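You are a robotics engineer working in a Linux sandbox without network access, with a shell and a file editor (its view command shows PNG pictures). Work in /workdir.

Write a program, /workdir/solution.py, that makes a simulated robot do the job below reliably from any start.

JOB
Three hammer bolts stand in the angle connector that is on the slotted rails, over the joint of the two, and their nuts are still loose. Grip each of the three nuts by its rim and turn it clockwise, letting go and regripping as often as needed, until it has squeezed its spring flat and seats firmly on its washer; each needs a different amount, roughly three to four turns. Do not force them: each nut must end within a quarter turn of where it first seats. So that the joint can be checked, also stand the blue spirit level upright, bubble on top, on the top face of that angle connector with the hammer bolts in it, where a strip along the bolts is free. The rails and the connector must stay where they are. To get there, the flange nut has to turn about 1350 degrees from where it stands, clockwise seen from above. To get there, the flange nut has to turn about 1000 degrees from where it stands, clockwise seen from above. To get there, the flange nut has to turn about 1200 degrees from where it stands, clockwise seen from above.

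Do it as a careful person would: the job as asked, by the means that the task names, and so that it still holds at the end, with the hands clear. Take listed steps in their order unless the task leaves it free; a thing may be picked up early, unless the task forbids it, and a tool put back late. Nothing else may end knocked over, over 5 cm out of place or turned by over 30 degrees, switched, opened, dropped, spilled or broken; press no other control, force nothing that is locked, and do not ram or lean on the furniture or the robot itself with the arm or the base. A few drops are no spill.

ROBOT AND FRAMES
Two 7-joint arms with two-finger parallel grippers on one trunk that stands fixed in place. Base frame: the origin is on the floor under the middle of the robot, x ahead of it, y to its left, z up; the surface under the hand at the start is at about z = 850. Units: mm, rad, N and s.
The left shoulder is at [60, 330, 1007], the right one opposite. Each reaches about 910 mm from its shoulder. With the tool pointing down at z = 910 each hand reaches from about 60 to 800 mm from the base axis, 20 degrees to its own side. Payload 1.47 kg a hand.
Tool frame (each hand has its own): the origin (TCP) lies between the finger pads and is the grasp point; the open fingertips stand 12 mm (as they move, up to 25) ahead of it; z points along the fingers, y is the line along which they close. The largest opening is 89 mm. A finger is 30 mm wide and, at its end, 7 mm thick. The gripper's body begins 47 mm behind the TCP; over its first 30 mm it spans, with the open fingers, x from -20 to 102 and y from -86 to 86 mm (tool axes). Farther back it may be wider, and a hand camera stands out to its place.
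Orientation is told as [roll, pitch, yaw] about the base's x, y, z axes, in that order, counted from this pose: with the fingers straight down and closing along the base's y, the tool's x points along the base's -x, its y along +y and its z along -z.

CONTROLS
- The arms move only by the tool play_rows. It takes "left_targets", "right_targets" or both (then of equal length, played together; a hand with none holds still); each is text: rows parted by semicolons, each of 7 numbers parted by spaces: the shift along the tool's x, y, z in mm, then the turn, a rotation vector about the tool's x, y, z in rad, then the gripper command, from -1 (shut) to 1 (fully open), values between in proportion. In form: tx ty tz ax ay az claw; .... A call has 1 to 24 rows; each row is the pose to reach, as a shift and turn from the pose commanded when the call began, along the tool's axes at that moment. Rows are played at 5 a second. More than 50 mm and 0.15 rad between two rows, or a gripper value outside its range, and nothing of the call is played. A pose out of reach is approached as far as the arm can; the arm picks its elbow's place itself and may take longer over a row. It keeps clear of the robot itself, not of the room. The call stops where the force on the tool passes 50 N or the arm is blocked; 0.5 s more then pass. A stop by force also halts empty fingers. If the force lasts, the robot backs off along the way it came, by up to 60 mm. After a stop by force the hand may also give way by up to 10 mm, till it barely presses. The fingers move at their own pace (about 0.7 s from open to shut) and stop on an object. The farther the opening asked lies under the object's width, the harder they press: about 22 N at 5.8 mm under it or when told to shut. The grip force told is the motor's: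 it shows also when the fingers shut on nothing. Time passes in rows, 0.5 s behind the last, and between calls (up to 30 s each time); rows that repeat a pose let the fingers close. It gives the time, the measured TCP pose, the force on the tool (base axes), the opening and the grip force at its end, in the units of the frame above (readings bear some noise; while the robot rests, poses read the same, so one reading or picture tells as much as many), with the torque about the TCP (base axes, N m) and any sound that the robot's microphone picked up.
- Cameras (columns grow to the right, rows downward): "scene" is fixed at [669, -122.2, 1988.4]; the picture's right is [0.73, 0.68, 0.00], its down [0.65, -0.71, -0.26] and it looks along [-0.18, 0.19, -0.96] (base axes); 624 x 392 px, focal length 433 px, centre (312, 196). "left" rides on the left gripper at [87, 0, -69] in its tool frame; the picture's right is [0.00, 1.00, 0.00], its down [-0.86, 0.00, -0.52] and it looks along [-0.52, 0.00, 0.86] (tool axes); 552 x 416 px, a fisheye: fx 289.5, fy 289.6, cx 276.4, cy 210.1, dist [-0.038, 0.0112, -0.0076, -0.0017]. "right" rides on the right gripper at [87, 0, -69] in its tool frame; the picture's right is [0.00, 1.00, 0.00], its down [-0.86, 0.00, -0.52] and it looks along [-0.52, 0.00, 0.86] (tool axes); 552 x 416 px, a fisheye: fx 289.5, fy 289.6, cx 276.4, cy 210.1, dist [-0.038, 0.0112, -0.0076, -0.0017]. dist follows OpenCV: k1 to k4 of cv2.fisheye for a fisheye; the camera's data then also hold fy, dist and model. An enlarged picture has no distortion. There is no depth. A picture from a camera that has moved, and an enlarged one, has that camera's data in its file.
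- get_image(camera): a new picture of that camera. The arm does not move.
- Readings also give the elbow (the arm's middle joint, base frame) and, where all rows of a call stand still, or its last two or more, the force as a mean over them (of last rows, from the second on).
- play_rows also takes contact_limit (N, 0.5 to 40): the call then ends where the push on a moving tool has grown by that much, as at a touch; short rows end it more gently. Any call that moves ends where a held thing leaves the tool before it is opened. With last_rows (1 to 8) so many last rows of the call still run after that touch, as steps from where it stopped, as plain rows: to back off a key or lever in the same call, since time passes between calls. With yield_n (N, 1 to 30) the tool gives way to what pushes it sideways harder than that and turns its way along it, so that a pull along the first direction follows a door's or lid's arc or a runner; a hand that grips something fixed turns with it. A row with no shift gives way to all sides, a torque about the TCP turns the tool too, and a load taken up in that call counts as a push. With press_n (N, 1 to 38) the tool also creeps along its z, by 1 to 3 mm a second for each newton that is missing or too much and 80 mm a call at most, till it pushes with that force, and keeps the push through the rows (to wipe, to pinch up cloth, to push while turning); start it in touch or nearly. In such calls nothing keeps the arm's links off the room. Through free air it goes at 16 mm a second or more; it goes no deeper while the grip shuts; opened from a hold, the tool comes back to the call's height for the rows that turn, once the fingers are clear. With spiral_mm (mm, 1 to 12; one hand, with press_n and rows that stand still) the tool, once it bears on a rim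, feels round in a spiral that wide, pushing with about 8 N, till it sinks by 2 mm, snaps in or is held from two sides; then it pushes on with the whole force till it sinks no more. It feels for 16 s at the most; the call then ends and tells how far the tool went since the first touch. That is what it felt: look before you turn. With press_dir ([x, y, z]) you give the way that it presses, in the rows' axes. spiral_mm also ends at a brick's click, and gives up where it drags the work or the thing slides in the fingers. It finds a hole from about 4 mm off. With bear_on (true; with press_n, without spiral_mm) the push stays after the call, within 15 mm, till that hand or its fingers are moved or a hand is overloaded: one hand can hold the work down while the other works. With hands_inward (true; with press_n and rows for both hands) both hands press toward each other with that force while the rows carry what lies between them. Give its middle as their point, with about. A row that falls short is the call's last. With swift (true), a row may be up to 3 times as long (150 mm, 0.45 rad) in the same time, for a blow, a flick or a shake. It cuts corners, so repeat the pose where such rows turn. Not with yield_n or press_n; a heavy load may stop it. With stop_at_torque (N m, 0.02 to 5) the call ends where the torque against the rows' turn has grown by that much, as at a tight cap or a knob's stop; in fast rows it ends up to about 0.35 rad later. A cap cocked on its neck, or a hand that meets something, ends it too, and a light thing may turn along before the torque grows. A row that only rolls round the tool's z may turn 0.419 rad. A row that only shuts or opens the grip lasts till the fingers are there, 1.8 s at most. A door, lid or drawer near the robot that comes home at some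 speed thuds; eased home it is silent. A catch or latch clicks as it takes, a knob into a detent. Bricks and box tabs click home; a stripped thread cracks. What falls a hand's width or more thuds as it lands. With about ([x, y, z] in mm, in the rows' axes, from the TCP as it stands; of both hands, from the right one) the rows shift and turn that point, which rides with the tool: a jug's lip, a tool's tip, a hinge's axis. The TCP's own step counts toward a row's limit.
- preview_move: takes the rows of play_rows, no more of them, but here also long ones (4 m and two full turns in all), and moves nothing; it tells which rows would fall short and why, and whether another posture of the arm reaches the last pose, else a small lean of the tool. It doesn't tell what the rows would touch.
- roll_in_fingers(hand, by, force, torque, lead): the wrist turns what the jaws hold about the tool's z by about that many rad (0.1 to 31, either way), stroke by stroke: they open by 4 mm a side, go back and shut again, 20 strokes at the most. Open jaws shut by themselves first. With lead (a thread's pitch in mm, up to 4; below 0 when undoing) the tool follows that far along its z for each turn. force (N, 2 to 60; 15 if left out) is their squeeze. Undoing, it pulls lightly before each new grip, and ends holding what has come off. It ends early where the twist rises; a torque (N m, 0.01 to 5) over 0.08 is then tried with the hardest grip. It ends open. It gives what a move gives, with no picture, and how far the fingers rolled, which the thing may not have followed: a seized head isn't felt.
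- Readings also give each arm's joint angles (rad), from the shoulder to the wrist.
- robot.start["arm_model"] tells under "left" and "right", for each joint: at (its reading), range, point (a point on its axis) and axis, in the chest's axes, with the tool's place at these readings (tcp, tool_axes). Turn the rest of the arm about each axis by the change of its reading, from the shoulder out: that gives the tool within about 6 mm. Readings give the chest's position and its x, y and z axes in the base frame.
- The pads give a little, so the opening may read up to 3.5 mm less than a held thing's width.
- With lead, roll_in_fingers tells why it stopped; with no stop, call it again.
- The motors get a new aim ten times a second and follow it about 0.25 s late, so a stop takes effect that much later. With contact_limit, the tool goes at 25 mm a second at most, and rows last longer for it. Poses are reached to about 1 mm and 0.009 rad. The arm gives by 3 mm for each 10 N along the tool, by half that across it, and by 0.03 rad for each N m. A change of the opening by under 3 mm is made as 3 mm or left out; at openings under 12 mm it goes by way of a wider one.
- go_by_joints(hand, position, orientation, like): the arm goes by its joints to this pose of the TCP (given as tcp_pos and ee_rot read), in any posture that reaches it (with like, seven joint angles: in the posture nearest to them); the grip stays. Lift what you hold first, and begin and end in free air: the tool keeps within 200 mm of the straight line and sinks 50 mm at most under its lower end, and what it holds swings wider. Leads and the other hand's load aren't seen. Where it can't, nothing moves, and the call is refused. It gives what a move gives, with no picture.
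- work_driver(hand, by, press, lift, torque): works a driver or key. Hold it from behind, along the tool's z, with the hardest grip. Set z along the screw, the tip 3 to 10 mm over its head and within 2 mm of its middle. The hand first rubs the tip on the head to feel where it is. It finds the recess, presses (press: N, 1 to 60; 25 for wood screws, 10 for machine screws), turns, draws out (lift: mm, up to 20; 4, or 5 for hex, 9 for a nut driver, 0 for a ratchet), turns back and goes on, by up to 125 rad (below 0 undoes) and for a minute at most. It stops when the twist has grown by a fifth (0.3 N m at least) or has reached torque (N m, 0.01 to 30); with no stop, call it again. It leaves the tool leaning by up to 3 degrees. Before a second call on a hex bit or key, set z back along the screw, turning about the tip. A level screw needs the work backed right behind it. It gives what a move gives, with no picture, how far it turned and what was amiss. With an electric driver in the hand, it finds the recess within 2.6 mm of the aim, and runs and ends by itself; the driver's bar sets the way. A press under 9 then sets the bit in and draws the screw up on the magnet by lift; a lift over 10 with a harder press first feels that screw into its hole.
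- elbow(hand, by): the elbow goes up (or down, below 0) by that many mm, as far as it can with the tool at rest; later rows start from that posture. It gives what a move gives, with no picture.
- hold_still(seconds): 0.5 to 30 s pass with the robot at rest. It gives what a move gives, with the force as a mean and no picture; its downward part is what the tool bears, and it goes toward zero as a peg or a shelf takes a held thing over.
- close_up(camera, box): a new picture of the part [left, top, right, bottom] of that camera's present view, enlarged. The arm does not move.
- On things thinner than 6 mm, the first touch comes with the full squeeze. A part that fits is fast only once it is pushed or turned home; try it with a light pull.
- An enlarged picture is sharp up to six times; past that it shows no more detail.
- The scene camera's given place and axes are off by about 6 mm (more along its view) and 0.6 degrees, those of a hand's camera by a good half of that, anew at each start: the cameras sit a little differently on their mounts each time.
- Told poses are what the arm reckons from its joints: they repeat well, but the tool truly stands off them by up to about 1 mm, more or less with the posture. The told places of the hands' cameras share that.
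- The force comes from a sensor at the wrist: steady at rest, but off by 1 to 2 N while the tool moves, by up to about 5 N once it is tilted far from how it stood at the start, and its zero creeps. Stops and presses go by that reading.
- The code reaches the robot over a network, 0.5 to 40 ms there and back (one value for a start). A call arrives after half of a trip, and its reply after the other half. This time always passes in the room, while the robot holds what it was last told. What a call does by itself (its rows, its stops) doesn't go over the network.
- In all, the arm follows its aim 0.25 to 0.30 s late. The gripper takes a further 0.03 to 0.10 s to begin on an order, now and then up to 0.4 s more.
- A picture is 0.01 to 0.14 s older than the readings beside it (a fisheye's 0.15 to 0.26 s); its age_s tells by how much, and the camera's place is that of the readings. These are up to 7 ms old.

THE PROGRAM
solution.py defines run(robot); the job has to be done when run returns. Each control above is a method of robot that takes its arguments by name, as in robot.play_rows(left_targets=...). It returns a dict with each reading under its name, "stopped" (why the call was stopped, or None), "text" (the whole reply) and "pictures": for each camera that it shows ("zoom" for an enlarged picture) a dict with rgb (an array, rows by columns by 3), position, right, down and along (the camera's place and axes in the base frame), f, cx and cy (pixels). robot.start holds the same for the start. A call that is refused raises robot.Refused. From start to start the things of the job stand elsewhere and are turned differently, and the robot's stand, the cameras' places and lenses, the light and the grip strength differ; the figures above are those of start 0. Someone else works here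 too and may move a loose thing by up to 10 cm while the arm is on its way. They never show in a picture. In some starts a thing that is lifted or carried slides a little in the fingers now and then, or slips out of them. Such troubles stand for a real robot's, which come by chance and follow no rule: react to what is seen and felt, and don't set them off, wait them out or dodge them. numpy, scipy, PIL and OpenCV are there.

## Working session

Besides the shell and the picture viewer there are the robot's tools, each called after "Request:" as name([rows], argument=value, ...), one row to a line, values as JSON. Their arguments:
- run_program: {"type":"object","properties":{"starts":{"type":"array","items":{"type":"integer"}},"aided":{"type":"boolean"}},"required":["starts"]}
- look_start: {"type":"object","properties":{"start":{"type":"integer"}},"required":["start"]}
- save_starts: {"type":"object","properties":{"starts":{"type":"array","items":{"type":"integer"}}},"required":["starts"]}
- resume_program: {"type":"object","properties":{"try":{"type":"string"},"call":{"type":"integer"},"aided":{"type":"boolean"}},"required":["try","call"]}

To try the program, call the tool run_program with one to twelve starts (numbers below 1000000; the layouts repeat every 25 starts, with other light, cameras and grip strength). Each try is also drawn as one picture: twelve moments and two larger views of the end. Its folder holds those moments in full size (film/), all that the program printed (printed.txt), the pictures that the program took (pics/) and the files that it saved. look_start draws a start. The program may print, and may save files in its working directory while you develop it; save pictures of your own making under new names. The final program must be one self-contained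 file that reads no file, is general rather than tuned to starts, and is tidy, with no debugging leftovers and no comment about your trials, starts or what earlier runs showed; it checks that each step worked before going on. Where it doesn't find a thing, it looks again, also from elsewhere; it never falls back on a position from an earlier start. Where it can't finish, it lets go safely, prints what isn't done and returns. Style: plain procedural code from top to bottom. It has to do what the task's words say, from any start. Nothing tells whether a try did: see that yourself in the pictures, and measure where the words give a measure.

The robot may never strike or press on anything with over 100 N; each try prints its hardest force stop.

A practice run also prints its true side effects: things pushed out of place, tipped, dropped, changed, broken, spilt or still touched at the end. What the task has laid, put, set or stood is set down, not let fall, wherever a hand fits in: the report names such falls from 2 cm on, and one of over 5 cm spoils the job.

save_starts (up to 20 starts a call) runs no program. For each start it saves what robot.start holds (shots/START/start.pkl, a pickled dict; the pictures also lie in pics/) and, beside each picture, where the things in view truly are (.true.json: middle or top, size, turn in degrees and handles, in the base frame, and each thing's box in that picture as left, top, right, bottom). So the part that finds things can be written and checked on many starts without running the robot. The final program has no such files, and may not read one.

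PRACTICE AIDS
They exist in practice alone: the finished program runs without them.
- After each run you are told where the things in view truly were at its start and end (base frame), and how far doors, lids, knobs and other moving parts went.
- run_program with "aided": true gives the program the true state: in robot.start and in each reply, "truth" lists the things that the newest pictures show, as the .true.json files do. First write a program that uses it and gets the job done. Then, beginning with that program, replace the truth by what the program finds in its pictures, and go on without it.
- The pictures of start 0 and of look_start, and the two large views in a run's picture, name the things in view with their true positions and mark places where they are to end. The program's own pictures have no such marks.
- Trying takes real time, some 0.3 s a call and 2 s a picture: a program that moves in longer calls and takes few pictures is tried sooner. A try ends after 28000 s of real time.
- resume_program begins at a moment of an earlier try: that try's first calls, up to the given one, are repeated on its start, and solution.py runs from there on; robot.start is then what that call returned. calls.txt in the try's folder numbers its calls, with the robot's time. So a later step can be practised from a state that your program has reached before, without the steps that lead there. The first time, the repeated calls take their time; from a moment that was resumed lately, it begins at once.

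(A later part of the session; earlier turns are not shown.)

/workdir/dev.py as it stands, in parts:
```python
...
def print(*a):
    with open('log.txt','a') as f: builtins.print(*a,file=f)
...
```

View /workdir/extra_rounds.png

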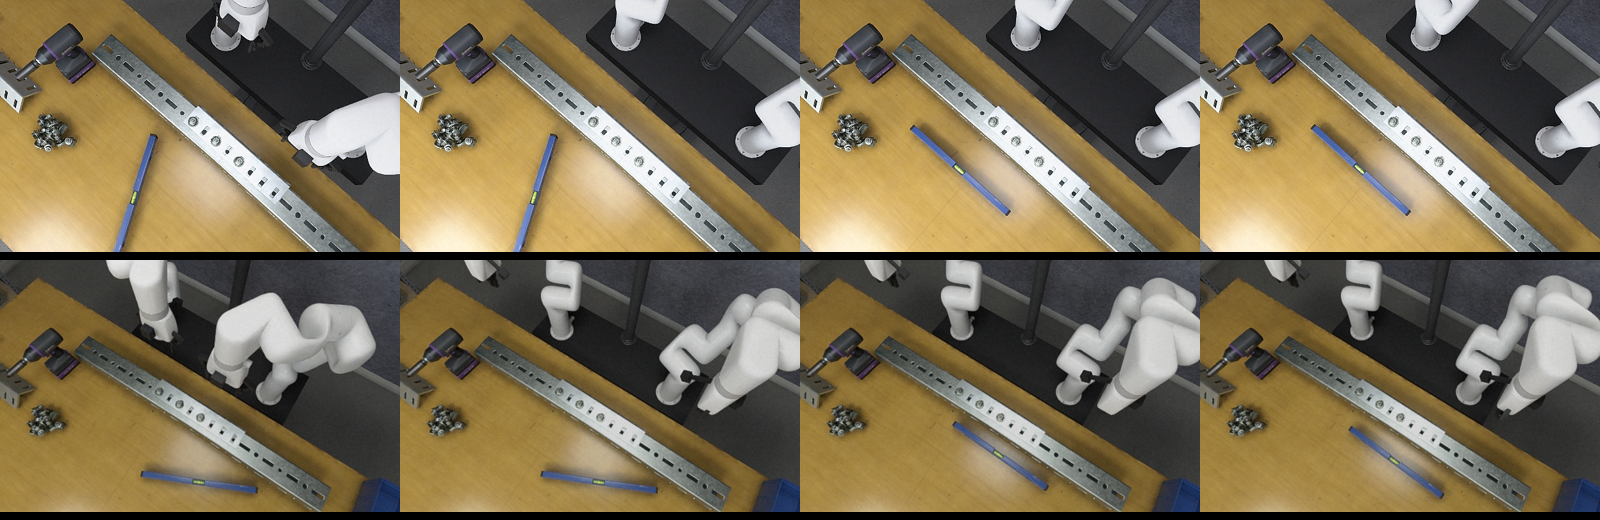

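Request:
run_program(starts=[646,647,648,649,650,651,652,653,654,655,656,657])

```text
start 646: the program ran to its end; ended at 314 s after 186 calls; force stops 0; side effects: none; picture: runs/037_start646/film.png
truly, at the start (base frame, mm): flange nut middle [453.0, -2.0, 975.0], turned to 700.0 degrees (shut 0.0, open 2051.0); flange nut middle [451.0, 98.0, 974.0], turned to 1050.0 degrees (shut 0.0, open 2051.0); flange nut middle [450.0, 198.0, 975.0], turned to 850.0 degrees (shut 0.0, open 2051.0); spirit level middle [724.0, 145.0, 876.0], turned -36.0 degrees; angle connector middle [434.0, 173.0, 916.0], turned 90.0 degrees; sprung washer middle [453.0, -2.0, 961.0], slid to 8.0 (shut 0.0, open 18.0); hammer bolt middle [453.0, -2.0, 965.0], turned 91.0 degrees; sprung washer middle [451.0, 98.0, 961.0], slid to 8.0 (shut 0.0, open 18.0); hammer bolt middle [451.0, 98.0, 965.0], turned 91.0 degrees; sprung washer middle [450.0, 198.0, 961.0], slid to 8.0 (shut 0.0, open 18.0); hammer bolt middle [450.0, 198.0, 965.0], turned 90.0 degrees; slotted rail middle [455.0, -142.0, 900.0], turned 91.0 degrees
truly, at the end (base frame, mm): flange nut middle [453.0, -2.0, 969.0], turned to 2055.1 degrees (shut 0.0, open 2051.0); flange nut middle [451.0, 98.0, 969.0], turned to 2055.5 degrees (shut 0.0, open 2051.0); flange nut middle [450.0, 198.0, 969.0], turned to 2054.6 degrees (shut 0.0, open 2051.0); spirit level middle [414.0, 172.0, 984.0], turned -89.0 degrees; angle connector middle [434.0, 173.0, 916.0], turned 90.0 degrees; slotted rail middle [450.0, 441.0, 900.0], turned 90.0 degrees; direction switch middle [567.0, -473.0, 1013.0], slid to 5.0 (shut -5.0, open 5.0); impact wrench middle [577.0, -479.0, 993.0], turned -95.0 degrees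; sprung washer middle [450.0, 198.0, 961.0], slid to 7.9 (shut 0.0, open 18.0); hammer bolt middle [450.0, 198.0, 965.0], turned 86.0 degrees; pack release key middle [522.0, -474.0, 921.0], slid to -0.0 (shut 0.0, open 4.0)
truly, parts that move: flange nut turns from 0 (shut) to 2051 (open) degrees: 700 at the start, 700 to 700 on the way, 700 at the end; flange nut turns from 0 (shut) to 2051 (open) degrees: 1050 at the start, 1050 to 1054.6 on the way, 1054.6 at the end; flange nut turns from 0 (shut) to 2051 (open) degrees: 850 at the start, 849.9 to 850 on the way, 849.9 at the end; sprung washer slides from 0 (shut) to 18 (open) mm: 8 at the start, -0 to 8 on the way, 7.9 at the end; direction switch slides from -5 (shut) to 5 (open) mm: 5 at the start, 5 to 5 on the way, 5 at the end; pack release key slides from 0 (shut) to 4 (open) mm: -0 at the start, -0 to -0 on the way, -0 at the end; wrench trigger slides from 0 (shut) to 8 (open) mm: -0 at the start, -0 to -0 on the way, -0 at the end; flange nut turns from 0 (shut) to 3703 (open) degrees: -0 at the start, -0 to -0 on the way, -0 at the end
The nuts are seated and the level stands on the connector.

start 647: the program ran to its end; ended at 306 s after 185 calls; force stops 0; side effects: none; picture: runs/037_start647/film.png
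truly, at the start (base frame, mm): flange nut middle [453.0, -52.0, 975.0], turned to 700.0 degrees (shut 0.0, open 2051.0); flange nut middle [451.0, 48.0, 974.0], turned to 1050.0 degrees (shut 0.0, open 2051.0); flange nut middle [450.0, 148.0, 975.0], turned to 850.0 degrees (shut 0.0, open 2051.0); spirit level middle [639.0, -35.0, 876.0], turned 117.0 degrees; angle connector middle [434.0, 123.0, 916.0], turned 90.0 degrees; sprung washer middle [453.0, -52.0, 961.0], slid to 8.0 (shut 0.0, open 18.0); hammer bolt middle [453.0, -52.0, 965.0], turned 91.0 degrees; sprung washer middle [451.0, 48.0, 961.0], slid to 8.0 (shut 0.0, open 18.0); hammer bolt middle [451.0, 48.0, 965.0], turned 91.0 degrees; slotted rail middle [455.0, -192.0, 900.0], turned 91.0 degrees; sprung washer middle [450.0, 148.0, 961.0], slid to 8.0 (shut 0.0, open 18.0); hammer bolt middle [450.0, 148.0, 965.0], turned 90.0 degrees
truly, at the end (base frame, mm): flange nut middle [452.0, -52.0, 969.0], turned to 2055.8 degrees (shut 0.0, open 2051.0); flange nut middle [450.0, 49.0, 969.0], turned to 2054.6 degrees (shut 0.0, open 2051.0); flange nut middle [450.0, 148.0, 969.0], turned to 2054.2 degrees (shut 0.0, open 2051.0); spirit level middle [412.0, 120.0, 984.0], turned 91.0 degrees; angle connector middle [434.0, 124.0, 916.0], turned 91.0 degrees; slotted rail middle [450.0, 391.0, 900.0], turned 90.0 degrees; direction switch middle [567.0, -523.0, 1013.0], slid to 5.0 (shut -5.0, open 5.0); impact wrench middle [577.0, -529.0, 993.0], turned -95.0 degrees; pack release key middle [522.0, -524.0, 921.0], slid to -0.0 (shut 0.0, open 4.0); sprung washer middle [450.0, 148.0, 961.0], slid to 7.9 (shut 0.0, open 18.0); hammer bolt middle [450.0, 148.0, 965.0], turned 86.0 degrees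; slotted rail middle [455.0, -192.0, 900.0], turned 91.0 degrees
truly, parts that move: flange nut turns from 0 (shut) to 2051 (open) degrees: 700 at the start, 700 to 700 on the way, 700 at the end; flange nut turns from 0 (shut) to 2051 (open) degrees: 1050 at the start, 1050 to 1050 on the way, 1050 at the end; flange nut turns from 0 (shut) to 2051 (open) degrees: 850 at the start, 850 to 850 on the way, 850 at the end; sprung washer slides from 0 (shut) to 18 (open) mm: 8 at the start, -0 to 8 on the way, 7.9 at the end; direction switch slides from -5 (shut) to 5 (open) mm: 5 at the start, 5 to 5 on the way, 5 at the end; pack release key slides from 0 (shut) to 4 (open) mm: -0 at the start, -0 to -0 on the way, -0 at the end; wrench trigger slides from 0 (shut) to 8 (open) mm: -0 at the start, -0 to -0 on the way, -0 at the end; flange nut turns from 0 (shut) to 3703 (open) degrees: -0 at the start, -0 to -0 on the way, -0 at the end
The nuts are seated and the level stands on the connector.

start 648: the program ran to its end; ended at 329 s after 199 calls; force stops 0; side effects: none; picture: runs/037_start648/film.png
truly, at the start (base frame, mm): flange nut middle [453.0, -102.0, 975.0], turned to 700.0 degrees (shut 0.0, open 2051.0); flange nut middle [451.0, -2.0, 974.0], turned to 1050.0 degrees (shut 0.0, open 2051.0); flange nut middle [450.0, 98.0, 975.0], turned to 850.0 degrees (shut 0.0, open 2051.0); spirit level middle [747.0, 35.0, 876.0], turned -163.0 degrees; angle connector middle [434.0, 73.0, 916.0], turned 90.0 degrees; sprung washer middle [453.0, -102.0, 961.0], slid to 8.0 (shut 0.0, open 18.0); hammer bolt middle [453.0, -102.0, 965.0], turned 91.0 degrees; sprung washer middle [451.0, -2.0, 961.0], slid to 8.0 (shut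 0.0, open 18.0); hammer bolt middle [451.0, -2.0, 965.0], turned 91.0 degrees; sprung washer middle [450.0, 98.0, 961.0], slid to 8.0 (shut 0.0, open 18.0); hammer bolt middle [450.0, 98.0, 965.0], turned 90.0 degrees; slotted rail middle [455.0, -242.0, 900.0], turned 91.0 degrees
truly, at the end (base frame, mm): flange nut middle [453.0, -102.0, 969.0], turned to 2055.0 degrees (shut 0.0, open 2051.0); flange nut middle [451.0, -3.0, 969.0], turned to 2054.7 degrees (shut 0.0, open 2051.0); flange nut middle [450.0, 97.0, 969.0], turned to 2057.0 degrees (shut 0.0, open 2051.0); spirit level middle [411.0, 73.0, 984.0], turned -90.0 degrees; angle connector middle [434.0, 73.0, 916.0], turned 90.0 degrees; slotted rail middle [450.0, 341.0, 900.0], turned 90.0 degrees; direction switch middle [566.0, -573.0, 1013.0], slid to 5.0 (shut -5.0, open 5.0); impact wrench middle [577.0, -579.0, 993.0], turned -95.0 degrees; slotted rail middle [455.0, -242.0, 900.0], turned 91.0 degrees; pack release key middle [522.0, -574.0, 921.0], slid to -0.0 (shut 0.0, open 4.0)
truly, parts that move: flange nut turns from 0 (shut) to 2051 (open) degrees: 700 at the start, 700 to 700 on the way, 700 at the end; flange nut turns from 0 (shut) to 2051 (open) degrees: 1050 at the start, 1050 to 1050 on the way, 1050 at the end; flange nut turns from 0 (shut) to 2051 (open) degrees: 850 at the start, 850 to 850 on the way, 850 at the end; sprung washer slides from 0 (shut) to 18 (open) mm: 8 at the start, -0 to 8 on the way, 7.9 at the end; direction switch slides from -5 (shut) to 5 (open) mm: 5 at the start, 5 to 5 on the way, 5 at the end; pack release key slides from 0 (shut) to 4 (open) mm: -0 at the start, -0 to -0 on the way, -0 at the end; wrench trigger slides from 0 (shut) to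 8 (open) mm: -0 at the start, -0 to -0 on the way, -0 at the end; flange nut turns from 0 (shut) to 3703 (open) degrees: -0 at the start, -0 to -0 on the way, -0 at the end
The nuts are seated and the level stands on the connector.

start 649: the program ran to its end; ended at 313 s after 186 calls; force stops 0; side effects: none; picture: runs/037_start649/film.png
truly, at the start (base frame, mm): flange nut middle [453.0, -52.0, 975.0], turned to 700.0 degrees (shut 0.0, open 2051.0); flange nut middle [451.0, 48.0, 974.0], turned to 1050.0 degrees (shut 0.0, open 2051.0); flange nut middle [450.0, 148.0, 975.0], turned to 850.0 degrees (shut 0.0, open 2051.0); spirit level middle [599.0, -46.0, 876.0], turned 98.0 degrees; angle connector middle [434.0, 123.0, 916.0], turned 90.0 degrees; sprung washer middle [453.0, -52.0, 961.0], slid to 8.0 (shut 0.0, open 18.0); hammer bolt middle [453.0, -52.0, 965.0], turned 91.0 degrees; sprung washer middle [450.0, 148.0, 961.0], slid to 8.0 (shut 0.0, open 18.0); hammer bolt middle [450.0, 148.0, 965.0], turned 90.0 degrees; sprung washer middle [451.0, 48.0, 961.0], slid to 8.0 (shut 0.0, open 18.0); hammer bolt middle [451.0, 48.0, 965.0], turned 91.0 degrees; slotted rail middle [455.0, -192.0, 900.0], turned 91.0 degrees; slotted rail middle [450.0, 391.0, 900.0], turned 90.0 degrees
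truly, at the end (base frame, mm): flange nut middle [453.0, -52.0, 969.0], turned to 2056.4 degrees (shut 0.0, open 2051.0); flange nut middle [451.0, 48.0, 969.0], turned to 2055.6 degrees (shut 0.0, open 2051.0); flange nut middle [450.0, 148.0, 969.0], turned to 2057.1 degrees (shut 0.0, open 2051.0); spirit level middle [413.0, 121.0, 984.0], turned 91.0 degrees; angle connector middle [434.0, 123.0, 916.0], turned 90.0 degrees; slotted rail middle [450.0, 391.0, 900.0], turned 90.0 degrees; direction switch middle [566.0, -523.0, 1013.0], slid to 5.0 (shut -5.0, open 5.0); impact wrench middle [577.0, -529.0, 993.0], turned -95.0 degrees; pack release key middle [522.0, -524.0, 921.0], slid to -0.0 (shut 0.0, open 4.0); sprung washer middle [450.0, 148.0, 961.0], slid to 7.9 (shut 0.0, open 18.0); hammer bolt middle [450.0, 148.0, 965.0], turned 86.0 degrees; slotted rail middle [455.0, -192.0, 900.0], turned 91.0 degrees
truly, parts that move: flange nut turns from 0 (shut) to 2051 (open) degrees: 700 at the start, 700 to 700 on the way, 700 at the end; flange nut turns from 0 (shut) to 2051 (open) degrees: 1050 at the start, 1050 to 1057.8 on the way, 1057.8 at the end; flange nut turns from 0 (shut) to 2051 (open) degrees: 850 at the start, 850 to 850 on the way, 850 at the end; sprung washer slides from 0 (shut) to 18 (open) mm: 8 at the start, -0 to 8 on the way, 7.9 at the end; direction switch slides from -5 (shut) to 5 (open) mm: 5 at the start, 5 to 5 on the way, 5 at the end; pack release key slides from 0 (shut) to 4 (open) mm: -0 at the start, -0 to -0 on the way, -0 at the end; wrench trigger slides from 0 (shut) to 8 (open) mm: -0 at the start, -0 to -0 on the way, -0 at the end; flange nut turns from 0 (shut) to 3703 (open) degrees: -0 at the start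, -0 to -0 on the way, -0 at the end
The nuts are seated and the level stands on the connector.

start 650: the program ran to its end; ended at 330 s after 200 calls; force stops 0; side effects: none; picture: runs/037_start650/film.png
truly, at the start (base frame, mm): flange nut middle [453.0, -52.0, 975.0], turned to 700.0 degrees (shut 0.0, open 2051.0); flange nut middle [451.0, 48.0, 974.0], turned to 1050.0 degrees (shut 0.0, open 2051.0); flange nut middle [450.0, 148.0, 975.0], turned to 850.0 degrees (shut 0.0, open 2051.0); spirit level middle [821.0, 218.0, 876.0], turned 130.0 degrees; angle connector middle [434.0, 123.0, 916.0], turned 90.0 degrees; sprung washer middle [453.0, -52.0, 961.0], slid to 8.0 (shut 0.0, open 18.0); hammer bolt middle [453.0, -52.0, 965.0], turned 91.0 degrees; sprung washer middle [451.0, 48.0, 961.0], slid to 8.0 (shut 0.0, open 18.0); hammer bolt middle [451.0, 48.0, 965.0], turned 91.0 degrees; sprung washer middle [450.0, 148.0, 961.0], slid to 8.0 (shut 0.0, open 18.0); hammer bolt middle [450.0, 148.0, 965.0], turned 90.0 degrees; slotted rail middle [455.0, -192.0, 900.0], turned 91.0 degrees
truly, at the end (base frame, mm): flange nut middle [453.0, -52.0, 969.0], turned to 2056.4 degrees (shut 0.0, open 2051.0); flange nut middle [451.0, 48.0, 969.0], turned to 2054.3 degrees (shut 0.0, open 2051.0); flange nut middle [450.0, 148.0, 969.0], turned to 2054.5 degrees (shut 0.0, open 2051.0); spirit level middle [413.0, 124.0, 984.0], turned 91.0 degrees; angle connector middle [434.0, 123.0, 916.0], turned 90.0 degrees; slotted rail middle [450.0, 391.0, 900.0], turned 90.0 degrees; direction switch middle [567.0, -523.0, 1013.0], slid to 5.0 (shut -5.0, open 5.0); impact wrench middle [577.0, -529.0, 993.0], turned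 -95.0 degrees; pack release key middle [522.0, -524.0, 921.0], slid to -0.0 (shut 0.0, open 4.0); sprung washer middle [450.0, 148.0, 961.0], slid to 7.9 (shut 0.0, open 18.0); hammer bolt middle [450.0, 148.0, 965.0], turned 87.0 degrees; slotted rail middle [455.0, -192.0, 900.0], turned 91.0 degrees
truly, parts that move: flange nut turns from 0 (shut) to 2051 (open) degrees: 700 at the start, 700 to 700 on the way, 700 at the end; flange nut turns from 0 (shut) to 2051 (open) degrees: 1050 at the start, 1050 to 1061.3 on the way, 1061.3 at the end; flange nut turns from 0 (shut) to 2051 (open) degrees: 850 at the start, 843.4 to 850 on the way, 843.4 at the end; sprung washer slides from 0 (shut) to 18 (open) mm: 8 at the start, -0 to 8 on the way, 7.9 at the end; direction switch slides from -5 (shut) to 5 (open) mm: 5 at the start, 5 to 5 on the way, 5 at the end; pack release key slides from 0 (shut) to 4 (open) mm: -0 at the start, -0 to -0 on the way, -0 at the end; wrench trigger slides from 0 (shut) to 8 (open) mm: -0 at the start, -0 to -0 on the way, -0 at the end; flange nut turns from 0 (shut) to 3703 (open) degrees: -0 at the start, -0 to -0 on the way, -0 at the end
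The nuts are seated and the level stands on the connector.

start 651: the program ran to its end; ended at 364 s after 217 calls; force stops 0; side effects: none; picture: runs/037_start651/film.png
truly, at the start (base frame, mm): flange nut middle [453.0, -152.0, 975.0], turned to 700.0 degrees (shut 0.0, open 2051.0); flange nut middle [451.0, -52.0, 974.0], turned to 1050.0 degrees (shut 0.0, open 2051.0); flange nut middle [450.0, 48.0, 975.0], turned to 850.0 degrees (shut 0.0, open 2051.0); spirit level middle [714.0, -64.0, 876.0], turned 45.0 degrees; angle connector middle [434.0, 23.0, 916.0], turned 90.0 degrees; sprung washer middle [450.0, 48.0, 961.0], slid to 8.0 (shut 0.0, open 18.0); hammer bolt middle [450.0, 48.0, 965.0], turned 90.0 degrees; sprung washer middle [451.0, -52.0, 961.0], slid to 8.0 (shut 0.0, open 18.0); hammer bolt middle [451.0, -52.0, 965.0], turned 91.0 degrees; sprung washer middle [453.0, -152.0, 961.0], slid to 8.0 (shut 0.0, open 18.0); hammer bolt middle [453.0, -152.0, 965.0], turned 91.0 degrees; slotted rail middle [450.0, 291.0, 900.0], turned 90.0 degrees
truly, at the end (base frame, mm): flange nut middle [453.0, -151.0, 969.0], turned to 2054.6 degrees (shut 0.0, open 2051.0); flange nut middle [451.0, -52.0, 969.0], turned to 2056.8 degrees (shut 0.0, open 2051.0); flange nut middle [450.0, 49.0, 969.0], turned to 2055.8 degrees (shut 0.0, open 2051.0); spirit level middle [412.0, 21.0, 984.0], turned 91.0 degrees; angle connector middle [433.0, 23.0, 916.0], turned 90.0 degrees; slotted rail middle [450.0, 291.0, 900.0], turned 90.0 degrees; slotted rail middle [455.0, -292.0, 900.0], turned 91.0 degrees; sprung washer middle [453.0, -151.0, 961.0], slid to 7.9 (shut 0.0, open 18.0); hammer bolt middle [453.0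, -151.0, 965.0], turned 87.0 degrees; direction switch middle [566.0, -623.0, 1013.0], slid to 5.0 (shut -5.0, open 5.0); impact wrench middle [577.0, -629.0, 993.0], turned -95.0 degrees
truly, parts that move: flange nut turns from 0 (shut) to 2051 (open) degrees: 700 at the start, 700 to 700 on the way, 700 at the end; flange nut turns from 0 (shut) to 2051 (open) degrees: 1050 at the start, 1050 to 1050 on the way, 1050 at the end; flange nut turns from 0 (shut) to 2051 (open) degrees: 850 at the start, 849.8 to 850 on the way, 849.8 at the end; sprung washer slides from 0 (shut) to 18 (open) mm: 8 at the start, -0 to 8 on the way, 7.9 at the end; direction switch slides from -5 (shut) to 5 (open) mm: 5 at the start, 5 to 5 on the way, 5 at the end; flange nut turns from 0 (shut) to 3703 (open) degrees: -0 at the start, -0 to -0 on the way, -0 at the end; flange nut turns from 0 (shut) to 2051 (open) degrees: 880.2 at the start, 880.2 to 880.6 on the way, 880.6 at the end; flange nut turns from 0 (shut) to 2051 (open) degrees: 1061.1 at the start, 1061.1 to 1061.3 on the way, 1061.3 at the end
The nuts are seated and the level stands on the connector.

start 652: the program ran to its end; ended at 507 s after 300 calls; force stops 0; side effects: none; picture: runs/037_start652/film.png
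truly, at the start (base frame, mm): flange nut middle [403.0, -102.0, 975.0], turned to 700.0 degrees (shut 0.0, open 2051.0); flange nut middle [401.0, -2.0, 974.0], turned to 1050.0 degrees (shut 0.0, open 2051.0); flange nut middle [400.0, 98.0, 975.0], turned to 850.0 degrees (shut 0.0, open 2051.0); spirit level middle [810.0, 142.0, 876.0], turned -13.0 degrees; angle connector middle [384.0, 73.0, 916.0], turned 90.0 degrees; sprung washer middle [403.0, -102.0, 961.0], slid to 8.0 (shut 0.0, open 18.0); hammer bolt middle [403.0, -102.0, 965.0], turned 91.0 degrees; sprung washer middle [401.0, -2.0, 961.0], slid to 8.0 (shut 0.0, open 18.0); hammer bolt middle [401.0, -2.0, 965.0], turned 91.0 degrees; sprung washer middle [400.0, 98.0, 961.0], slid to 8.0 (shut 0.0, open 18.0); slotted rail middle [405.0, -242.0, 900.0], turned 91.0 degrees; hammer bolt middle [400.0, 98.0, 965.0], turned 90.0 degrees; slotted rail middle [400.0, 341.0, 900.0], turned 90.0 degrees
truly, at the end (base frame, mm): flange nut middle [403.0, -102.0, 969.0], turned to 2056.6 degrees (shut 0.0, open 2051.0); flange nut middle [401.0, -2.0, 969.0], turned to 2054.1 degrees (shut 0.0, open 2051.0); flange nut middle [400.0, 98.0, 969.0], turned to 2055.4 degrees (shut 0.0, open 2051.0); spirit level middle [364.0, 73.0, 984.0], turned 91.0 degrees; angle connector middle [384.0, 73.0, 916.0], turned 90.0 degrees; slotted rail middle [400.0, 341.0, 900.0], turned 90.0 degrees; direction switch middle [517.0, -573.0, 1013.0], slid to 5.0 (shut -5.0, open 5.0); impact wrench middle [527.0, -579.0, 993.0], turned -95.0 degrees; slotted rail middle [405.0, -242.0, 900.0], turned 91.0 degrees; pack release key middle [472.0, -574.0, 921.0], slid to -0.0 (shut 0.0, open 4.0); sprung washer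 middle [403.0, -102.0, 961.0], slid to 7.9 (shut 0.0, open 18.0); sprung washer middle [400.0, 98.0, 961.0], slid to 7.9 (shut 0.0, open 18.0); hammer bolt middle [403.0, -102.0, 965.0], turned 89.0 degrees; hammer bolt middle [400.0, 98.0, 965.0], turned 86.0 degrees
truly, parts that move: flange nut turns from 0 (shut) to 2051 (open) degrees: 700 at the start, 700 to 700 on the way, 700 at the end; flange nut turns from 0 (shut) to 2051 (open) degrees: 1050 at the start, 1050 to 1050 on the way, 1050 at the end; flange nut turns from 0 (shut) to 2051 (open) degrees: 850 at the start, 850 to 850 on the way, 850 at the end; sprung washer slides from 0 (shut) to 18 (open) mm: 8 at the start, -0 to 8 on the way, 7.9 at the end; direction switch slides from -5 (shut) to 5 (open) mm: 5 at the start, 5 to 5 on the way, 5 at the end; wrench trigger slides from 0 (shut) to 8 (open) mm: -0 at the start, -0 to -0 on the way, -0 at the end; pack release key slides from 0 (shut) to 4 (open) mm: -0 at the start, -0 to -0 on the way, -0 at the end; flange nut turns from 0 (shut) to 3703 (open) degrees: -0 at the start, -0 to -0 on the way, -0 at the end
The nuts are seated and the level stands on the connector.

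start 653: the program ran to its end; ended at 335 s after 201 calls; force stops 0; side effects: none; picture: runs/037_start653/film.png
truly, at the start (base frame, mm): flange nut middle [453.0, -2.0, 975.0], turned to 700.0 degrees (shut 0.0, open 2051.0); flange nut middle [451.0, 98.0, 974.0], turned to 1050.0 degrees (shut 0.0, open 2051.0); flange nut middle [450.0, 198.0, 975.0], turned to 850.0 degrees (shut 0.0, open 2051.0); spirit level middle [809.0, 230.0, 876.0], turned -65.0 degrees; angle connector middle [434.0, 173.0, 916.0], turned 90.0 degrees; sprung washer middle [453.0, -2.0, 961.0], slid to 8.0 (shut 0.0, open 18.0); hammer bolt middle [453.0, -2.0, 965.0], turned 91.0 degrees; sprung washer middle [451.0, 98.0, 961.0], slid to 8.0 (shut 0.0, open 18.0); hammer bolt middle [451.0, 98.0, 965.0], turned 91.0 degrees; slotted rail middle [455.0, -142.0, 900.0], turned 91.0 degrees; sprung washer middle [450.0, 198.0, 961.0], slid to 8.0 (shut 0.0, open 18.0); hammer bolt middle [450.0, 198.0, 965.0], turned 90.0 degrees
truly, at the end (base frame, mm): flange nut middle [454.0, -2.0, 969.0], turned to 2056.1 degrees (shut 0.0, open 2051.0); flange nut middle [452.0, 98.0, 969.0], turned to 2054.4 degrees (shut 0.0, open 2051.0); flange nut middle [450.0, 198.0, 969.0], turned to 2055.7 degrees (shut 0.0, open 2051.0); spirit level middle [414.0, 170.0, 984.0], turned -89.0 degrees; angle connector middle [434.0, 173.0, 916.0], turned 90.0 degrees; slotted rail middle [450.0, 441.0, 900.0], turned 90.0 degrees; direction switch middle [567.0, -473.0, 1013.0], slid to 5.0 (shut -5.0, open 5.0); impact wrench middle [577.0, -479.0, 993.0], turned -95.0 degrees; sprung washer middle [450.0, 198.0, 961.0], slid to 7.9 (shut 0.0, open 18.0); hammer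 bolt middle [450.0, 198.0, 965.0], turned 87.0 degrees; pack release key middle [522.0, -474.0, 921.0], slid to -0.0 (shut 0.0, open 4.0)
truly, parts that move: flange nut turns from 0 (shut) to 2051 (open) degrees: 700 at the start, 700 to 700 on the way, 700 at the end; flange nut turns from 0 (shut) to 2051 (open) degrees: 1050 at the start, 1050 to 1052.3 on the way, 1052.3 at the end; flange nut turns from 0 (shut) to 2051 (open) degrees: 850 at the start, 849.7 to 850 on the way, 849.7 at the end; sprung washer slides from 0 (shut) to 18 (open) mm: 8 at the start, -0 to 8 on the way, 7.9 at the end; direction switch slides from -5 (shut) to 5 (open) mm: 5 at the start, 5 to 5 on the way, 5 at the end; pack release key slides from 0 (shut) to 4 (open) mm: -0 at the start, -0 to -0 on the way, -0 at the end; wrench trigger slides from 0 (shut) to 8 (open) mm: -0 at the start, -0 to -0 on the way, -0 at the end; flange nut turns from 0 (shut) to 3703 (open) degrees: -0 at the start, -0 to -0 on the way, -0 at the end
The nuts are seated and the level stands on the connector.

start 654: the program ran to its end; ended at 474 s after 282 calls; force stops 0; side effects: none; picture: runs/037_start654/film.png
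truly, at the start (base frame, mm): flange nut middle [503.0, -202.0, 975.0], turned to 700.0 degrees (shut 0.0, open 2051.0); flange nut middle [501.0, -102.0, 974.0], turned to 1050.0 degrees (shut 0.0, open 2051.0); flange nut middle [500.0, -2.0, 975.0], turned to 850.0 degrees (shut 0.0, open 2051.0); spirit level middle [833.0, 91.0, 876.0], turned 117.0 degrees; angle connector middle [484.0, -27.0, 916.0], turned 90.0 degrees; sprung washer middle [500.0, -2.0, 961.0], slid to 8.0 (shut 0.0, open 18.0); hammer bolt middle [500.0, -2.0, 965.0], turned 90.0 degrees; sprung washer middle [503.0, -202.0, 961.0], slid to 8.0 (shut 0.0, open 18.0); hammer bolt middle [503.0, -202.0, 965.0], turned 91.0 degrees; sprung washer middle [501.0, -102.0, 961.0], slid to 8.0 (shut 0.0, open 18.0); hammer bolt middle [501.0, -102.0, 965.0], turned 91.0 degrees; slotted rail middle [500.0, 241.0, 900.0], turned 90.0 degrees; slotted rail middle [505.0, -342.0, 900.0], turned 91.0 degrees
truly, at the end (base frame, mm): flange nut middle [503.0, -202.0, 969.0], turned to 2056.2 degrees (shut 0.0, open 2051.0); flange nut middle [500.0, -102.0, 969.0], turned to 2057.1 degrees (shut 0.0, open 2051.0); flange nut middle [500.0, -2.0, 969.0], turned to 2057.1 degrees (shut 0.0, open 2051.0); spirit level middle [462.0, -28.0, 984.0], turned 91.0 degrees; angle connector middle [484.0, -27.0, 916.0], turned 90.0 degrees; slotted rail middle [505.0, -342.0, 900.0], turned 91.0 degrees; sprung washer middle [503.0, -202.0, 961.0], slid to 7.9 (shut 0.0, open 18.0); hammer bolt middle [503.0, -202.0, 965.0], turned 91.0 degrees; slotted rail middle [500.0, 241.0, 900.0], turned 90.0 degrees
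truly, parts that move: flange nut turns from 0 (shut) to 2051 (open) degrees: 700 at the start, 700 to 700 on the way, 700 at the end; flange nut turns from 0 (shut) to 2051 (open) degrees: 1050 at the start, 1050 to 1050 on the way, 1050 at the end; flange nut turns from 0 (shut) to 2051 (open) degrees: 850 at the start, 850 to 850 on the way, 850 at the end; sprung washer slides from 0 (shut) to 18 (open) mm: 8 at the start, -0 to 8 on the way, 7.9 at the end; direction switch slides from -5 (shut) to 5 (open) mm: 5 at the start, 5 to 5 on the way, 5 at the end; flange nut turns from 0 (shut) to 3703 (open) degrees: -0 at the start, -0 to -0 on the way, -0 at the end; pack release key slides from 0 (shut) to 4 (open) mm: -0 at the start, -0 to -0 on the way, -0 at the end; flange nut turns from 0 (shut) to 2051 (open) degrees: 700 at the start, 700 to 700 on the way, 700 at the end
The nuts are seated and the level stands on the connector.

start 655: the program ran to its end; ended at 321 s after 186 calls; force stops 0; side effects: none; picture: runs/037_start655/film.png
truly, at the start (base frame, mm): flange nut middle [403.0, -102.0, 975.0], turned to 700.0 degrees (shut 0.0, open 2051.0); flange nut middle [401.0, -2.0, 974.0], turned to 1050.0 degrees (shut 0.0, open 2051.0); flange nut middle [400.0, 98.0, 975.0], turned to 850.0 degrees (shut 0.0, open 2051.0); spirit level middle [628.0, 37.0, 876.0], turned -88.0 degrees; angle connector middle [384.0, 73.0, 916.0], turned 90.0 degrees; sprung washer middle [403.0, -102.0, 961.0], slid to 8.0 (shut 0.0, open 18.0); hammer bolt middle [403.0, -102.0, 965.0], turned 91.0 degrees; sprung washer middle [400.0, 98.0, 961.0], slid to 8.0 (shut 0.0, open 18.0); hammer bolt middle [400.0, 98.0, 965.0],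 turned 90.0 degrees; sprung washer middle [401.0, -2.0, 961.0], slid to 8.0 (shut 0.0, open 18.0); hammer bolt middle [401.0, -2.0, 965.0], turned 91.0 degrees; slotted rail middle [405.0, -242.0, 900.0], turned 91.0 degrees; slotted rail middle [400.0, 341.0, 900.0], turned 90.0 degrees
truly, at the end (base frame, mm): flange nut middle [403.0, -101.0, 969.0], turned to 2055.5 degrees (shut 0.0, open 2051.0); flange nut middle [401.0, -1.0, 969.0], turned to 2057.0 degrees (shut 0.0, open 2051.0); flange nut middle [400.0, 98.0, 969.0], turned to 2056.6 degrees (shut 0.0, open 2051.0); spirit level middle [366.0, 73.0, 984.0], turned -89.0 degrees; angle connector middle [384.0, 73.0, 916.0], turned 90.0 degrees; slotted rail middle [400.0, 341.0, 900.0], turned 90.0 degrees; direction switch middle [516.0, -573.0, 1013.0], slid to 5.0 (shut -5.0, open 5.0); impact wrench middle [527.0, -579.0, 993.0], turned -95.0 degrees; slotted rail middle [405.0, -242.0, 900.0], turned 91.0 degrees; pack release key middle [472.0, -574.0, 921.0], slid to -0.0 (shut 0.0, open 4.0); sprung washer middle [403.0, -101.0, 961.0], slid to 7.9 (shut 0.0, open 18.0); sprung washer middle [400.0, 98.0, 961.0], slid to 7.9 (shut 0.0, open 18.0); hammer bolt middle [403.0, -101.0, 965.0], turned 89.0 degrees; hammer bolt middle [400.0, 98.0, 965.0], turned 86.0 degrees
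truly, parts that move: flange nut turns from 0 (shut) to 2051 (open) degrees: 700 at the start, 700 to 708.7 on the way, 708.7 at the end; flange nut turns from 0 (shut) to 2051 (open) degrees: 1050 at the start, 1044.4 to 1050 on the way, 1044.4 at the end; flange nut turns from 0 (shut) to 2051 (open) degrees: 850 at the start, 850 to 850 on the way, 850 at the end; sprung washer slides from 0 (shut) to 18 (open) mm: 8 at the start, -0 to 8 on the way, 7.9 at the end; direction switch slides from -5 (shut) to 5 (open) mm: 5 at the start, 5 to 5 on the way, 5 at the end; wrench trigger slides from 0 (shut) to 8 (open) mm: -0 at the start, -0 to -0 on the way, -0 at the end; pack release key slides from 0 (shut) to 4 (open) mm: -0 at the start, -0 to -0 on the way, -0 at the end; flange nut turns from 0 (shut) to 3703 (open) degrees: -0 at the start, -0 to -0 on the way, -0 at the end
The nuts are seated and the level stands on the connector.

start 656: the program ran to its end; ended at 334 s after 199 calls; force stops 0; side effects: none; picture: runs/037_start656/film.png
truly, at the start (base frame, mm): flange nut middle [503.0, -102.0, 975.0], turned to 700.0 degrees (shut 0.0, open 2051.0); flange nut middle [501.0, -2.0, 974.0], turned to 1050.0 degrees (shut 0.0, open 2051.0); flange nut middle [500.0, 98.0, 975.0], turned to 850.0 degrees (shut 0.0, open 2051.0); spirit level middle [803.0, 104.0, 876.0], turned -6.0 degrees; angle connector middle [484.0, 73.0, 916.0], turned 90.0 degrees; sprung washer middle [500.0, 98.0, 961.0], slid to 8.0 (shut 0.0, open 18.0); hammer bolt middle [500.0, 98.0, 965.0], turned 90.0 degrees; sprung washer middle [503.0, -102.0, 961.0], slid to 8.0 (shut 0.0, open 18.0); hammer bolt middle [503.0, -102.0, 965.0],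 turned 91.0 degrees; sprung washer middle [501.0, -2.0, 961.0], slid to 8.0 (shut 0.0, open 18.0); hammer bolt middle [501.0, -2.0, 965.0], turned 91.0 degrees; slotted rail middle [505.0, -242.0, 900.0], turned 91.0 degrees; slotted rail middle [500.0, 341.0, 900.0], turned 90.0 degrees
truly, at the end (base frame, mm): flange nut middle [502.0, -103.0, 969.0], turned to 2055.3 degrees (shut 0.0, open 2051.0); flange nut middle [501.0, -2.0, 969.0], turned to 2055.6 degrees (shut 0.0, open 2051.0); flange nut middle [501.0, 98.0, 969.0], turned to 2054.4 degrees (shut 0.0, open 2051.0); spirit level middle [462.0, 72.0, 984.0], turned -89.0 degrees; angle connector middle [485.0, 73.0, 916.0], turned 91.0 degrees; slotted rail middle [500.0, 341.0, 900.0], turned 90.0 degrees; slotted rail middle [505.0, -242.0, 900.0], turned 91.0 degrees; direction switch middle [616.0, -573.0, 1013.0], slid to 5.0 (shut -5.0, open 5.0)
truly, parts that move: flange nut turns from 0 (shut) to 2051 (open) degrees: 700 at the start, 700 to 700 on the way, 700 at the end; flange nut turns from 0 (shut) to 2051 (open) degrees: 1050 at the start, 1050 to 1050 on the way, 1050 at the end; flange nut turns from 0 (shut) to 2051 (open) degrees: 850 at the start, 833 to 850 on the way, 833 at the end; sprung washer slides from 0 (shut) to 18 (open) mm: 8 at the start, 7.9 to 8 on the way, 7.9 at the end; direction switch slides from -5 (shut) to 5 (open) mm: 5 at the start, 5 to 5 on the way, 5 at the end; flange nut turns from 0 (shut) to 3703 (open) degrees: -0 at the start, -0 to -0 on the way, -0 at the end; flange nut turns from 0 (shut) to 2051 (open) degrees: 700.1 at the start, 700.1 to 700.1 on the way, 700.1 at the end; flange nut turns from 0 (shut) to 2051 (open) degrees: 881.9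 at the start, 881.9 to 883.2 on the way, 883.2 at the end
The nuts are seated and the level stands on the connector.

start 657: the program ran to its end; ended at 339 s after 198 calls; force stops 0; side effects: none; picture: runs/037_start657/film.png
truly, at the start (base frame, mm): flange nut middle [503.0, -102.0, 975.0], turned to 700.0 degrees (shut 0.0, open 2051.0); flange nut middle [501.0, -2.0, 974.0], turned to 1050.0 degrees (shut 0.0, open 2051.0); flange nut middle [500.0, 98.0, 975.0], turned to 850.0 degrees (shut 0.0, open 2051.0); spirit level middle [794.0, 110.0, 876.0], turned -33.0 degrees; angle connector middle [484.0, 73.0, 916.0], turned 90.0 degrees; sprung washer middle [503.0, -102.0, 961.0], slid to 8.0 (shut 0.0, open 18.0); hammer bolt middle [503.0, -102.0, 965.0], turned 91.0 degrees; sprung washer middle [500.0, 98.0, 961.0], slid to 8.0 (shut 0.0, open 18.0); hammer bolt middle [500.0, 98.0, 965.0], turned 90.0 degrees; sprung washer middle [501.0, -2.0, 961.0], slid to 8.0 (shut 0.0, open 18.0); hammer bolt middle [501.0, -2.0, 965.0], turned 91.0 degrees
truly, at the end (base frame, mm): flange nut middle [503.0, -101.0, 969.0], turned to 2053.9 degrees (shut 0.0, open 2051.0); flange nut middle [501.0, -1.0, 969.0], turned to 2055.3 degrees (shut 0.0, open 2051.0); flange nut middle [500.0, 99.0, 969.0], turned to 2055.5 degrees (shut 0.0, open 2051.0); spirit level middle [465.0, 74.0, 984.0], turned -89.0 degrees; angle connector middle [483.0, 73.0, 916.0], turned 90.0 degrees; slotted rail middle [500.0, 341.0, 900.0], turned 90.0 degrees; slotted rail middle [505.0, -242.0, 900.0], turned 91.0 degrees; direction switch middle [616.0, -573.0, 1013.0], slid to 5.0 (shut -5.0, open 5.0)
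truly, parts that move: flange nut turns from 0 (shut) to 2051 (open) degrees: 700 at the start, 700 to 700.2 on the way, 700.2 at the end; flange nut turns from 0 (shut) to 2051 (open) degrees: 1050 at the start, 1050 to 1050 on the way, 1050 at the end; flange nut turns from 0 (shut) to 2051 (open) degrees: 850 at the start, 850 to 850 on the way, 850 at the end; sprung washer slides from 0 (shut) to 18 (open) mm: 8 at the start, 7.9 to 8 on the way, 7.9 at the end; direction switch slides from -5 (shut) to 5 (open) mm: 5 at the start, 5 to 5 on the way, 5 at the end; flange nut turns from 0 (shut) to 3703 (open) degrees: -0 at the start, -0 to -0 on the way, -0 at the end; flange nut turns from 0 (shut) to 2051 (open) degrees: 880.9 at the start, 880.9 to 881.3 on the way, 881.3 at the end; flange nut turns from 0 (shut) to 2051 (open) degrees: 1061.8 at the start, 1061.8 to 1063.7 on the way, 1063.7 at the end
The nuts are seated and the level stands on the connector.
```

```bash
cd /workdir && for d in runs/037_*; do echo -n "${d#runs/037_} h=$(grep -c hold_still $d/calls.txt) scenes=$(ls $d/pics | grep -c scene.png); "; done; echo; for s in 651 652 654; do echo == $s; awk '$2>265{printf "%s ", substr($4,1,4)}' runs/037_start$s/calls.txt | sed -E 's/play /./g; s/get_ /G/g; s/hold /H/g; s/go_b /J/g'; echo; done; python - <<'EOF'
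from PIL import Image
import glob
rows=[sorted(glob.glob(f'runs/037_start{s}/pics/*scene.png'))[1:] for s in (651,652,654)]
n=max(map(len,rows))
W=Image.new('RGB',(5*312,5*198))
k=0
for f in rows:
    for p in f: W.paste(Image.open(p).resize((312,196)),((k%5)*312,(k//5)*198)); k+=1
    k=-(-k//5)*5
W.save('extra_rounds2.png'); print([len(f) for f in rows])
EOF
md5sum solution.py good_036.py; grep -nE "open\(|truth|import " solution.py
```

```text
start646 h=2 scenes=2; start647 h=1 scenes=2; start648 h=1 scenes=3; start649 h=1 scenes=2; start650 h=2 scenes=3; start651 h=3 scenes=4; start652 h=11 scenes=8; start653 h=2 scenes=3; start654 h=9 scenes=8; start655 h=1 scenes=2; start656 h=1 scenes=3; start657 h=1 scenes=3; 
== 651
..........G.G..........G.G......H....H.G.G......H...........G.
== 652
......G.G..........G.G......H...H.G.G......H....H.G.G......HH.......JG.G......HH........G.G......HH........JG.G......H..............J........G.
== 654
....G.G...........G.G......H...H..G.G......HH...G.G......H.....H.G.G......G.G......H.....H.JG.G.....H...................G.J
[3, 7, 7]
11002977ae9e05c091b12d28f99ee044  solution.py
11002977ae9e05c091b12d28f99ee044  good_036.py
5:import contextlib
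6:import itertools
8:import cv2
9:import numpy as np
10:from scipy import ndimage, signal
11:from scipy.spatial.transform import Rotation
```

View /workdir/extra_rounds2.png

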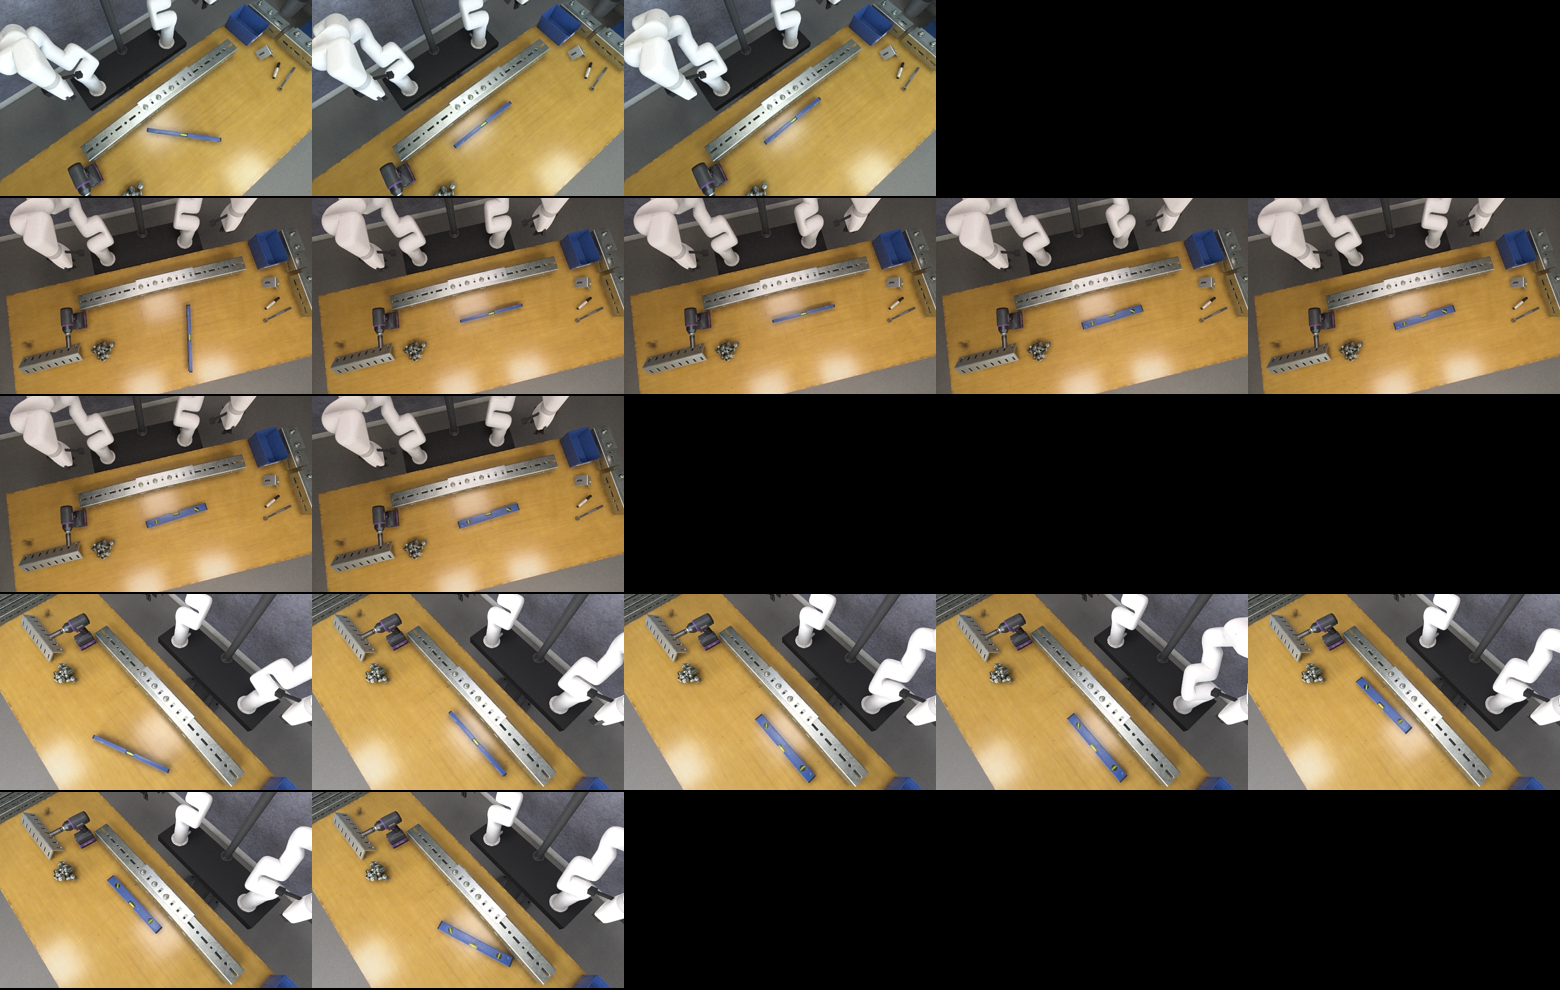

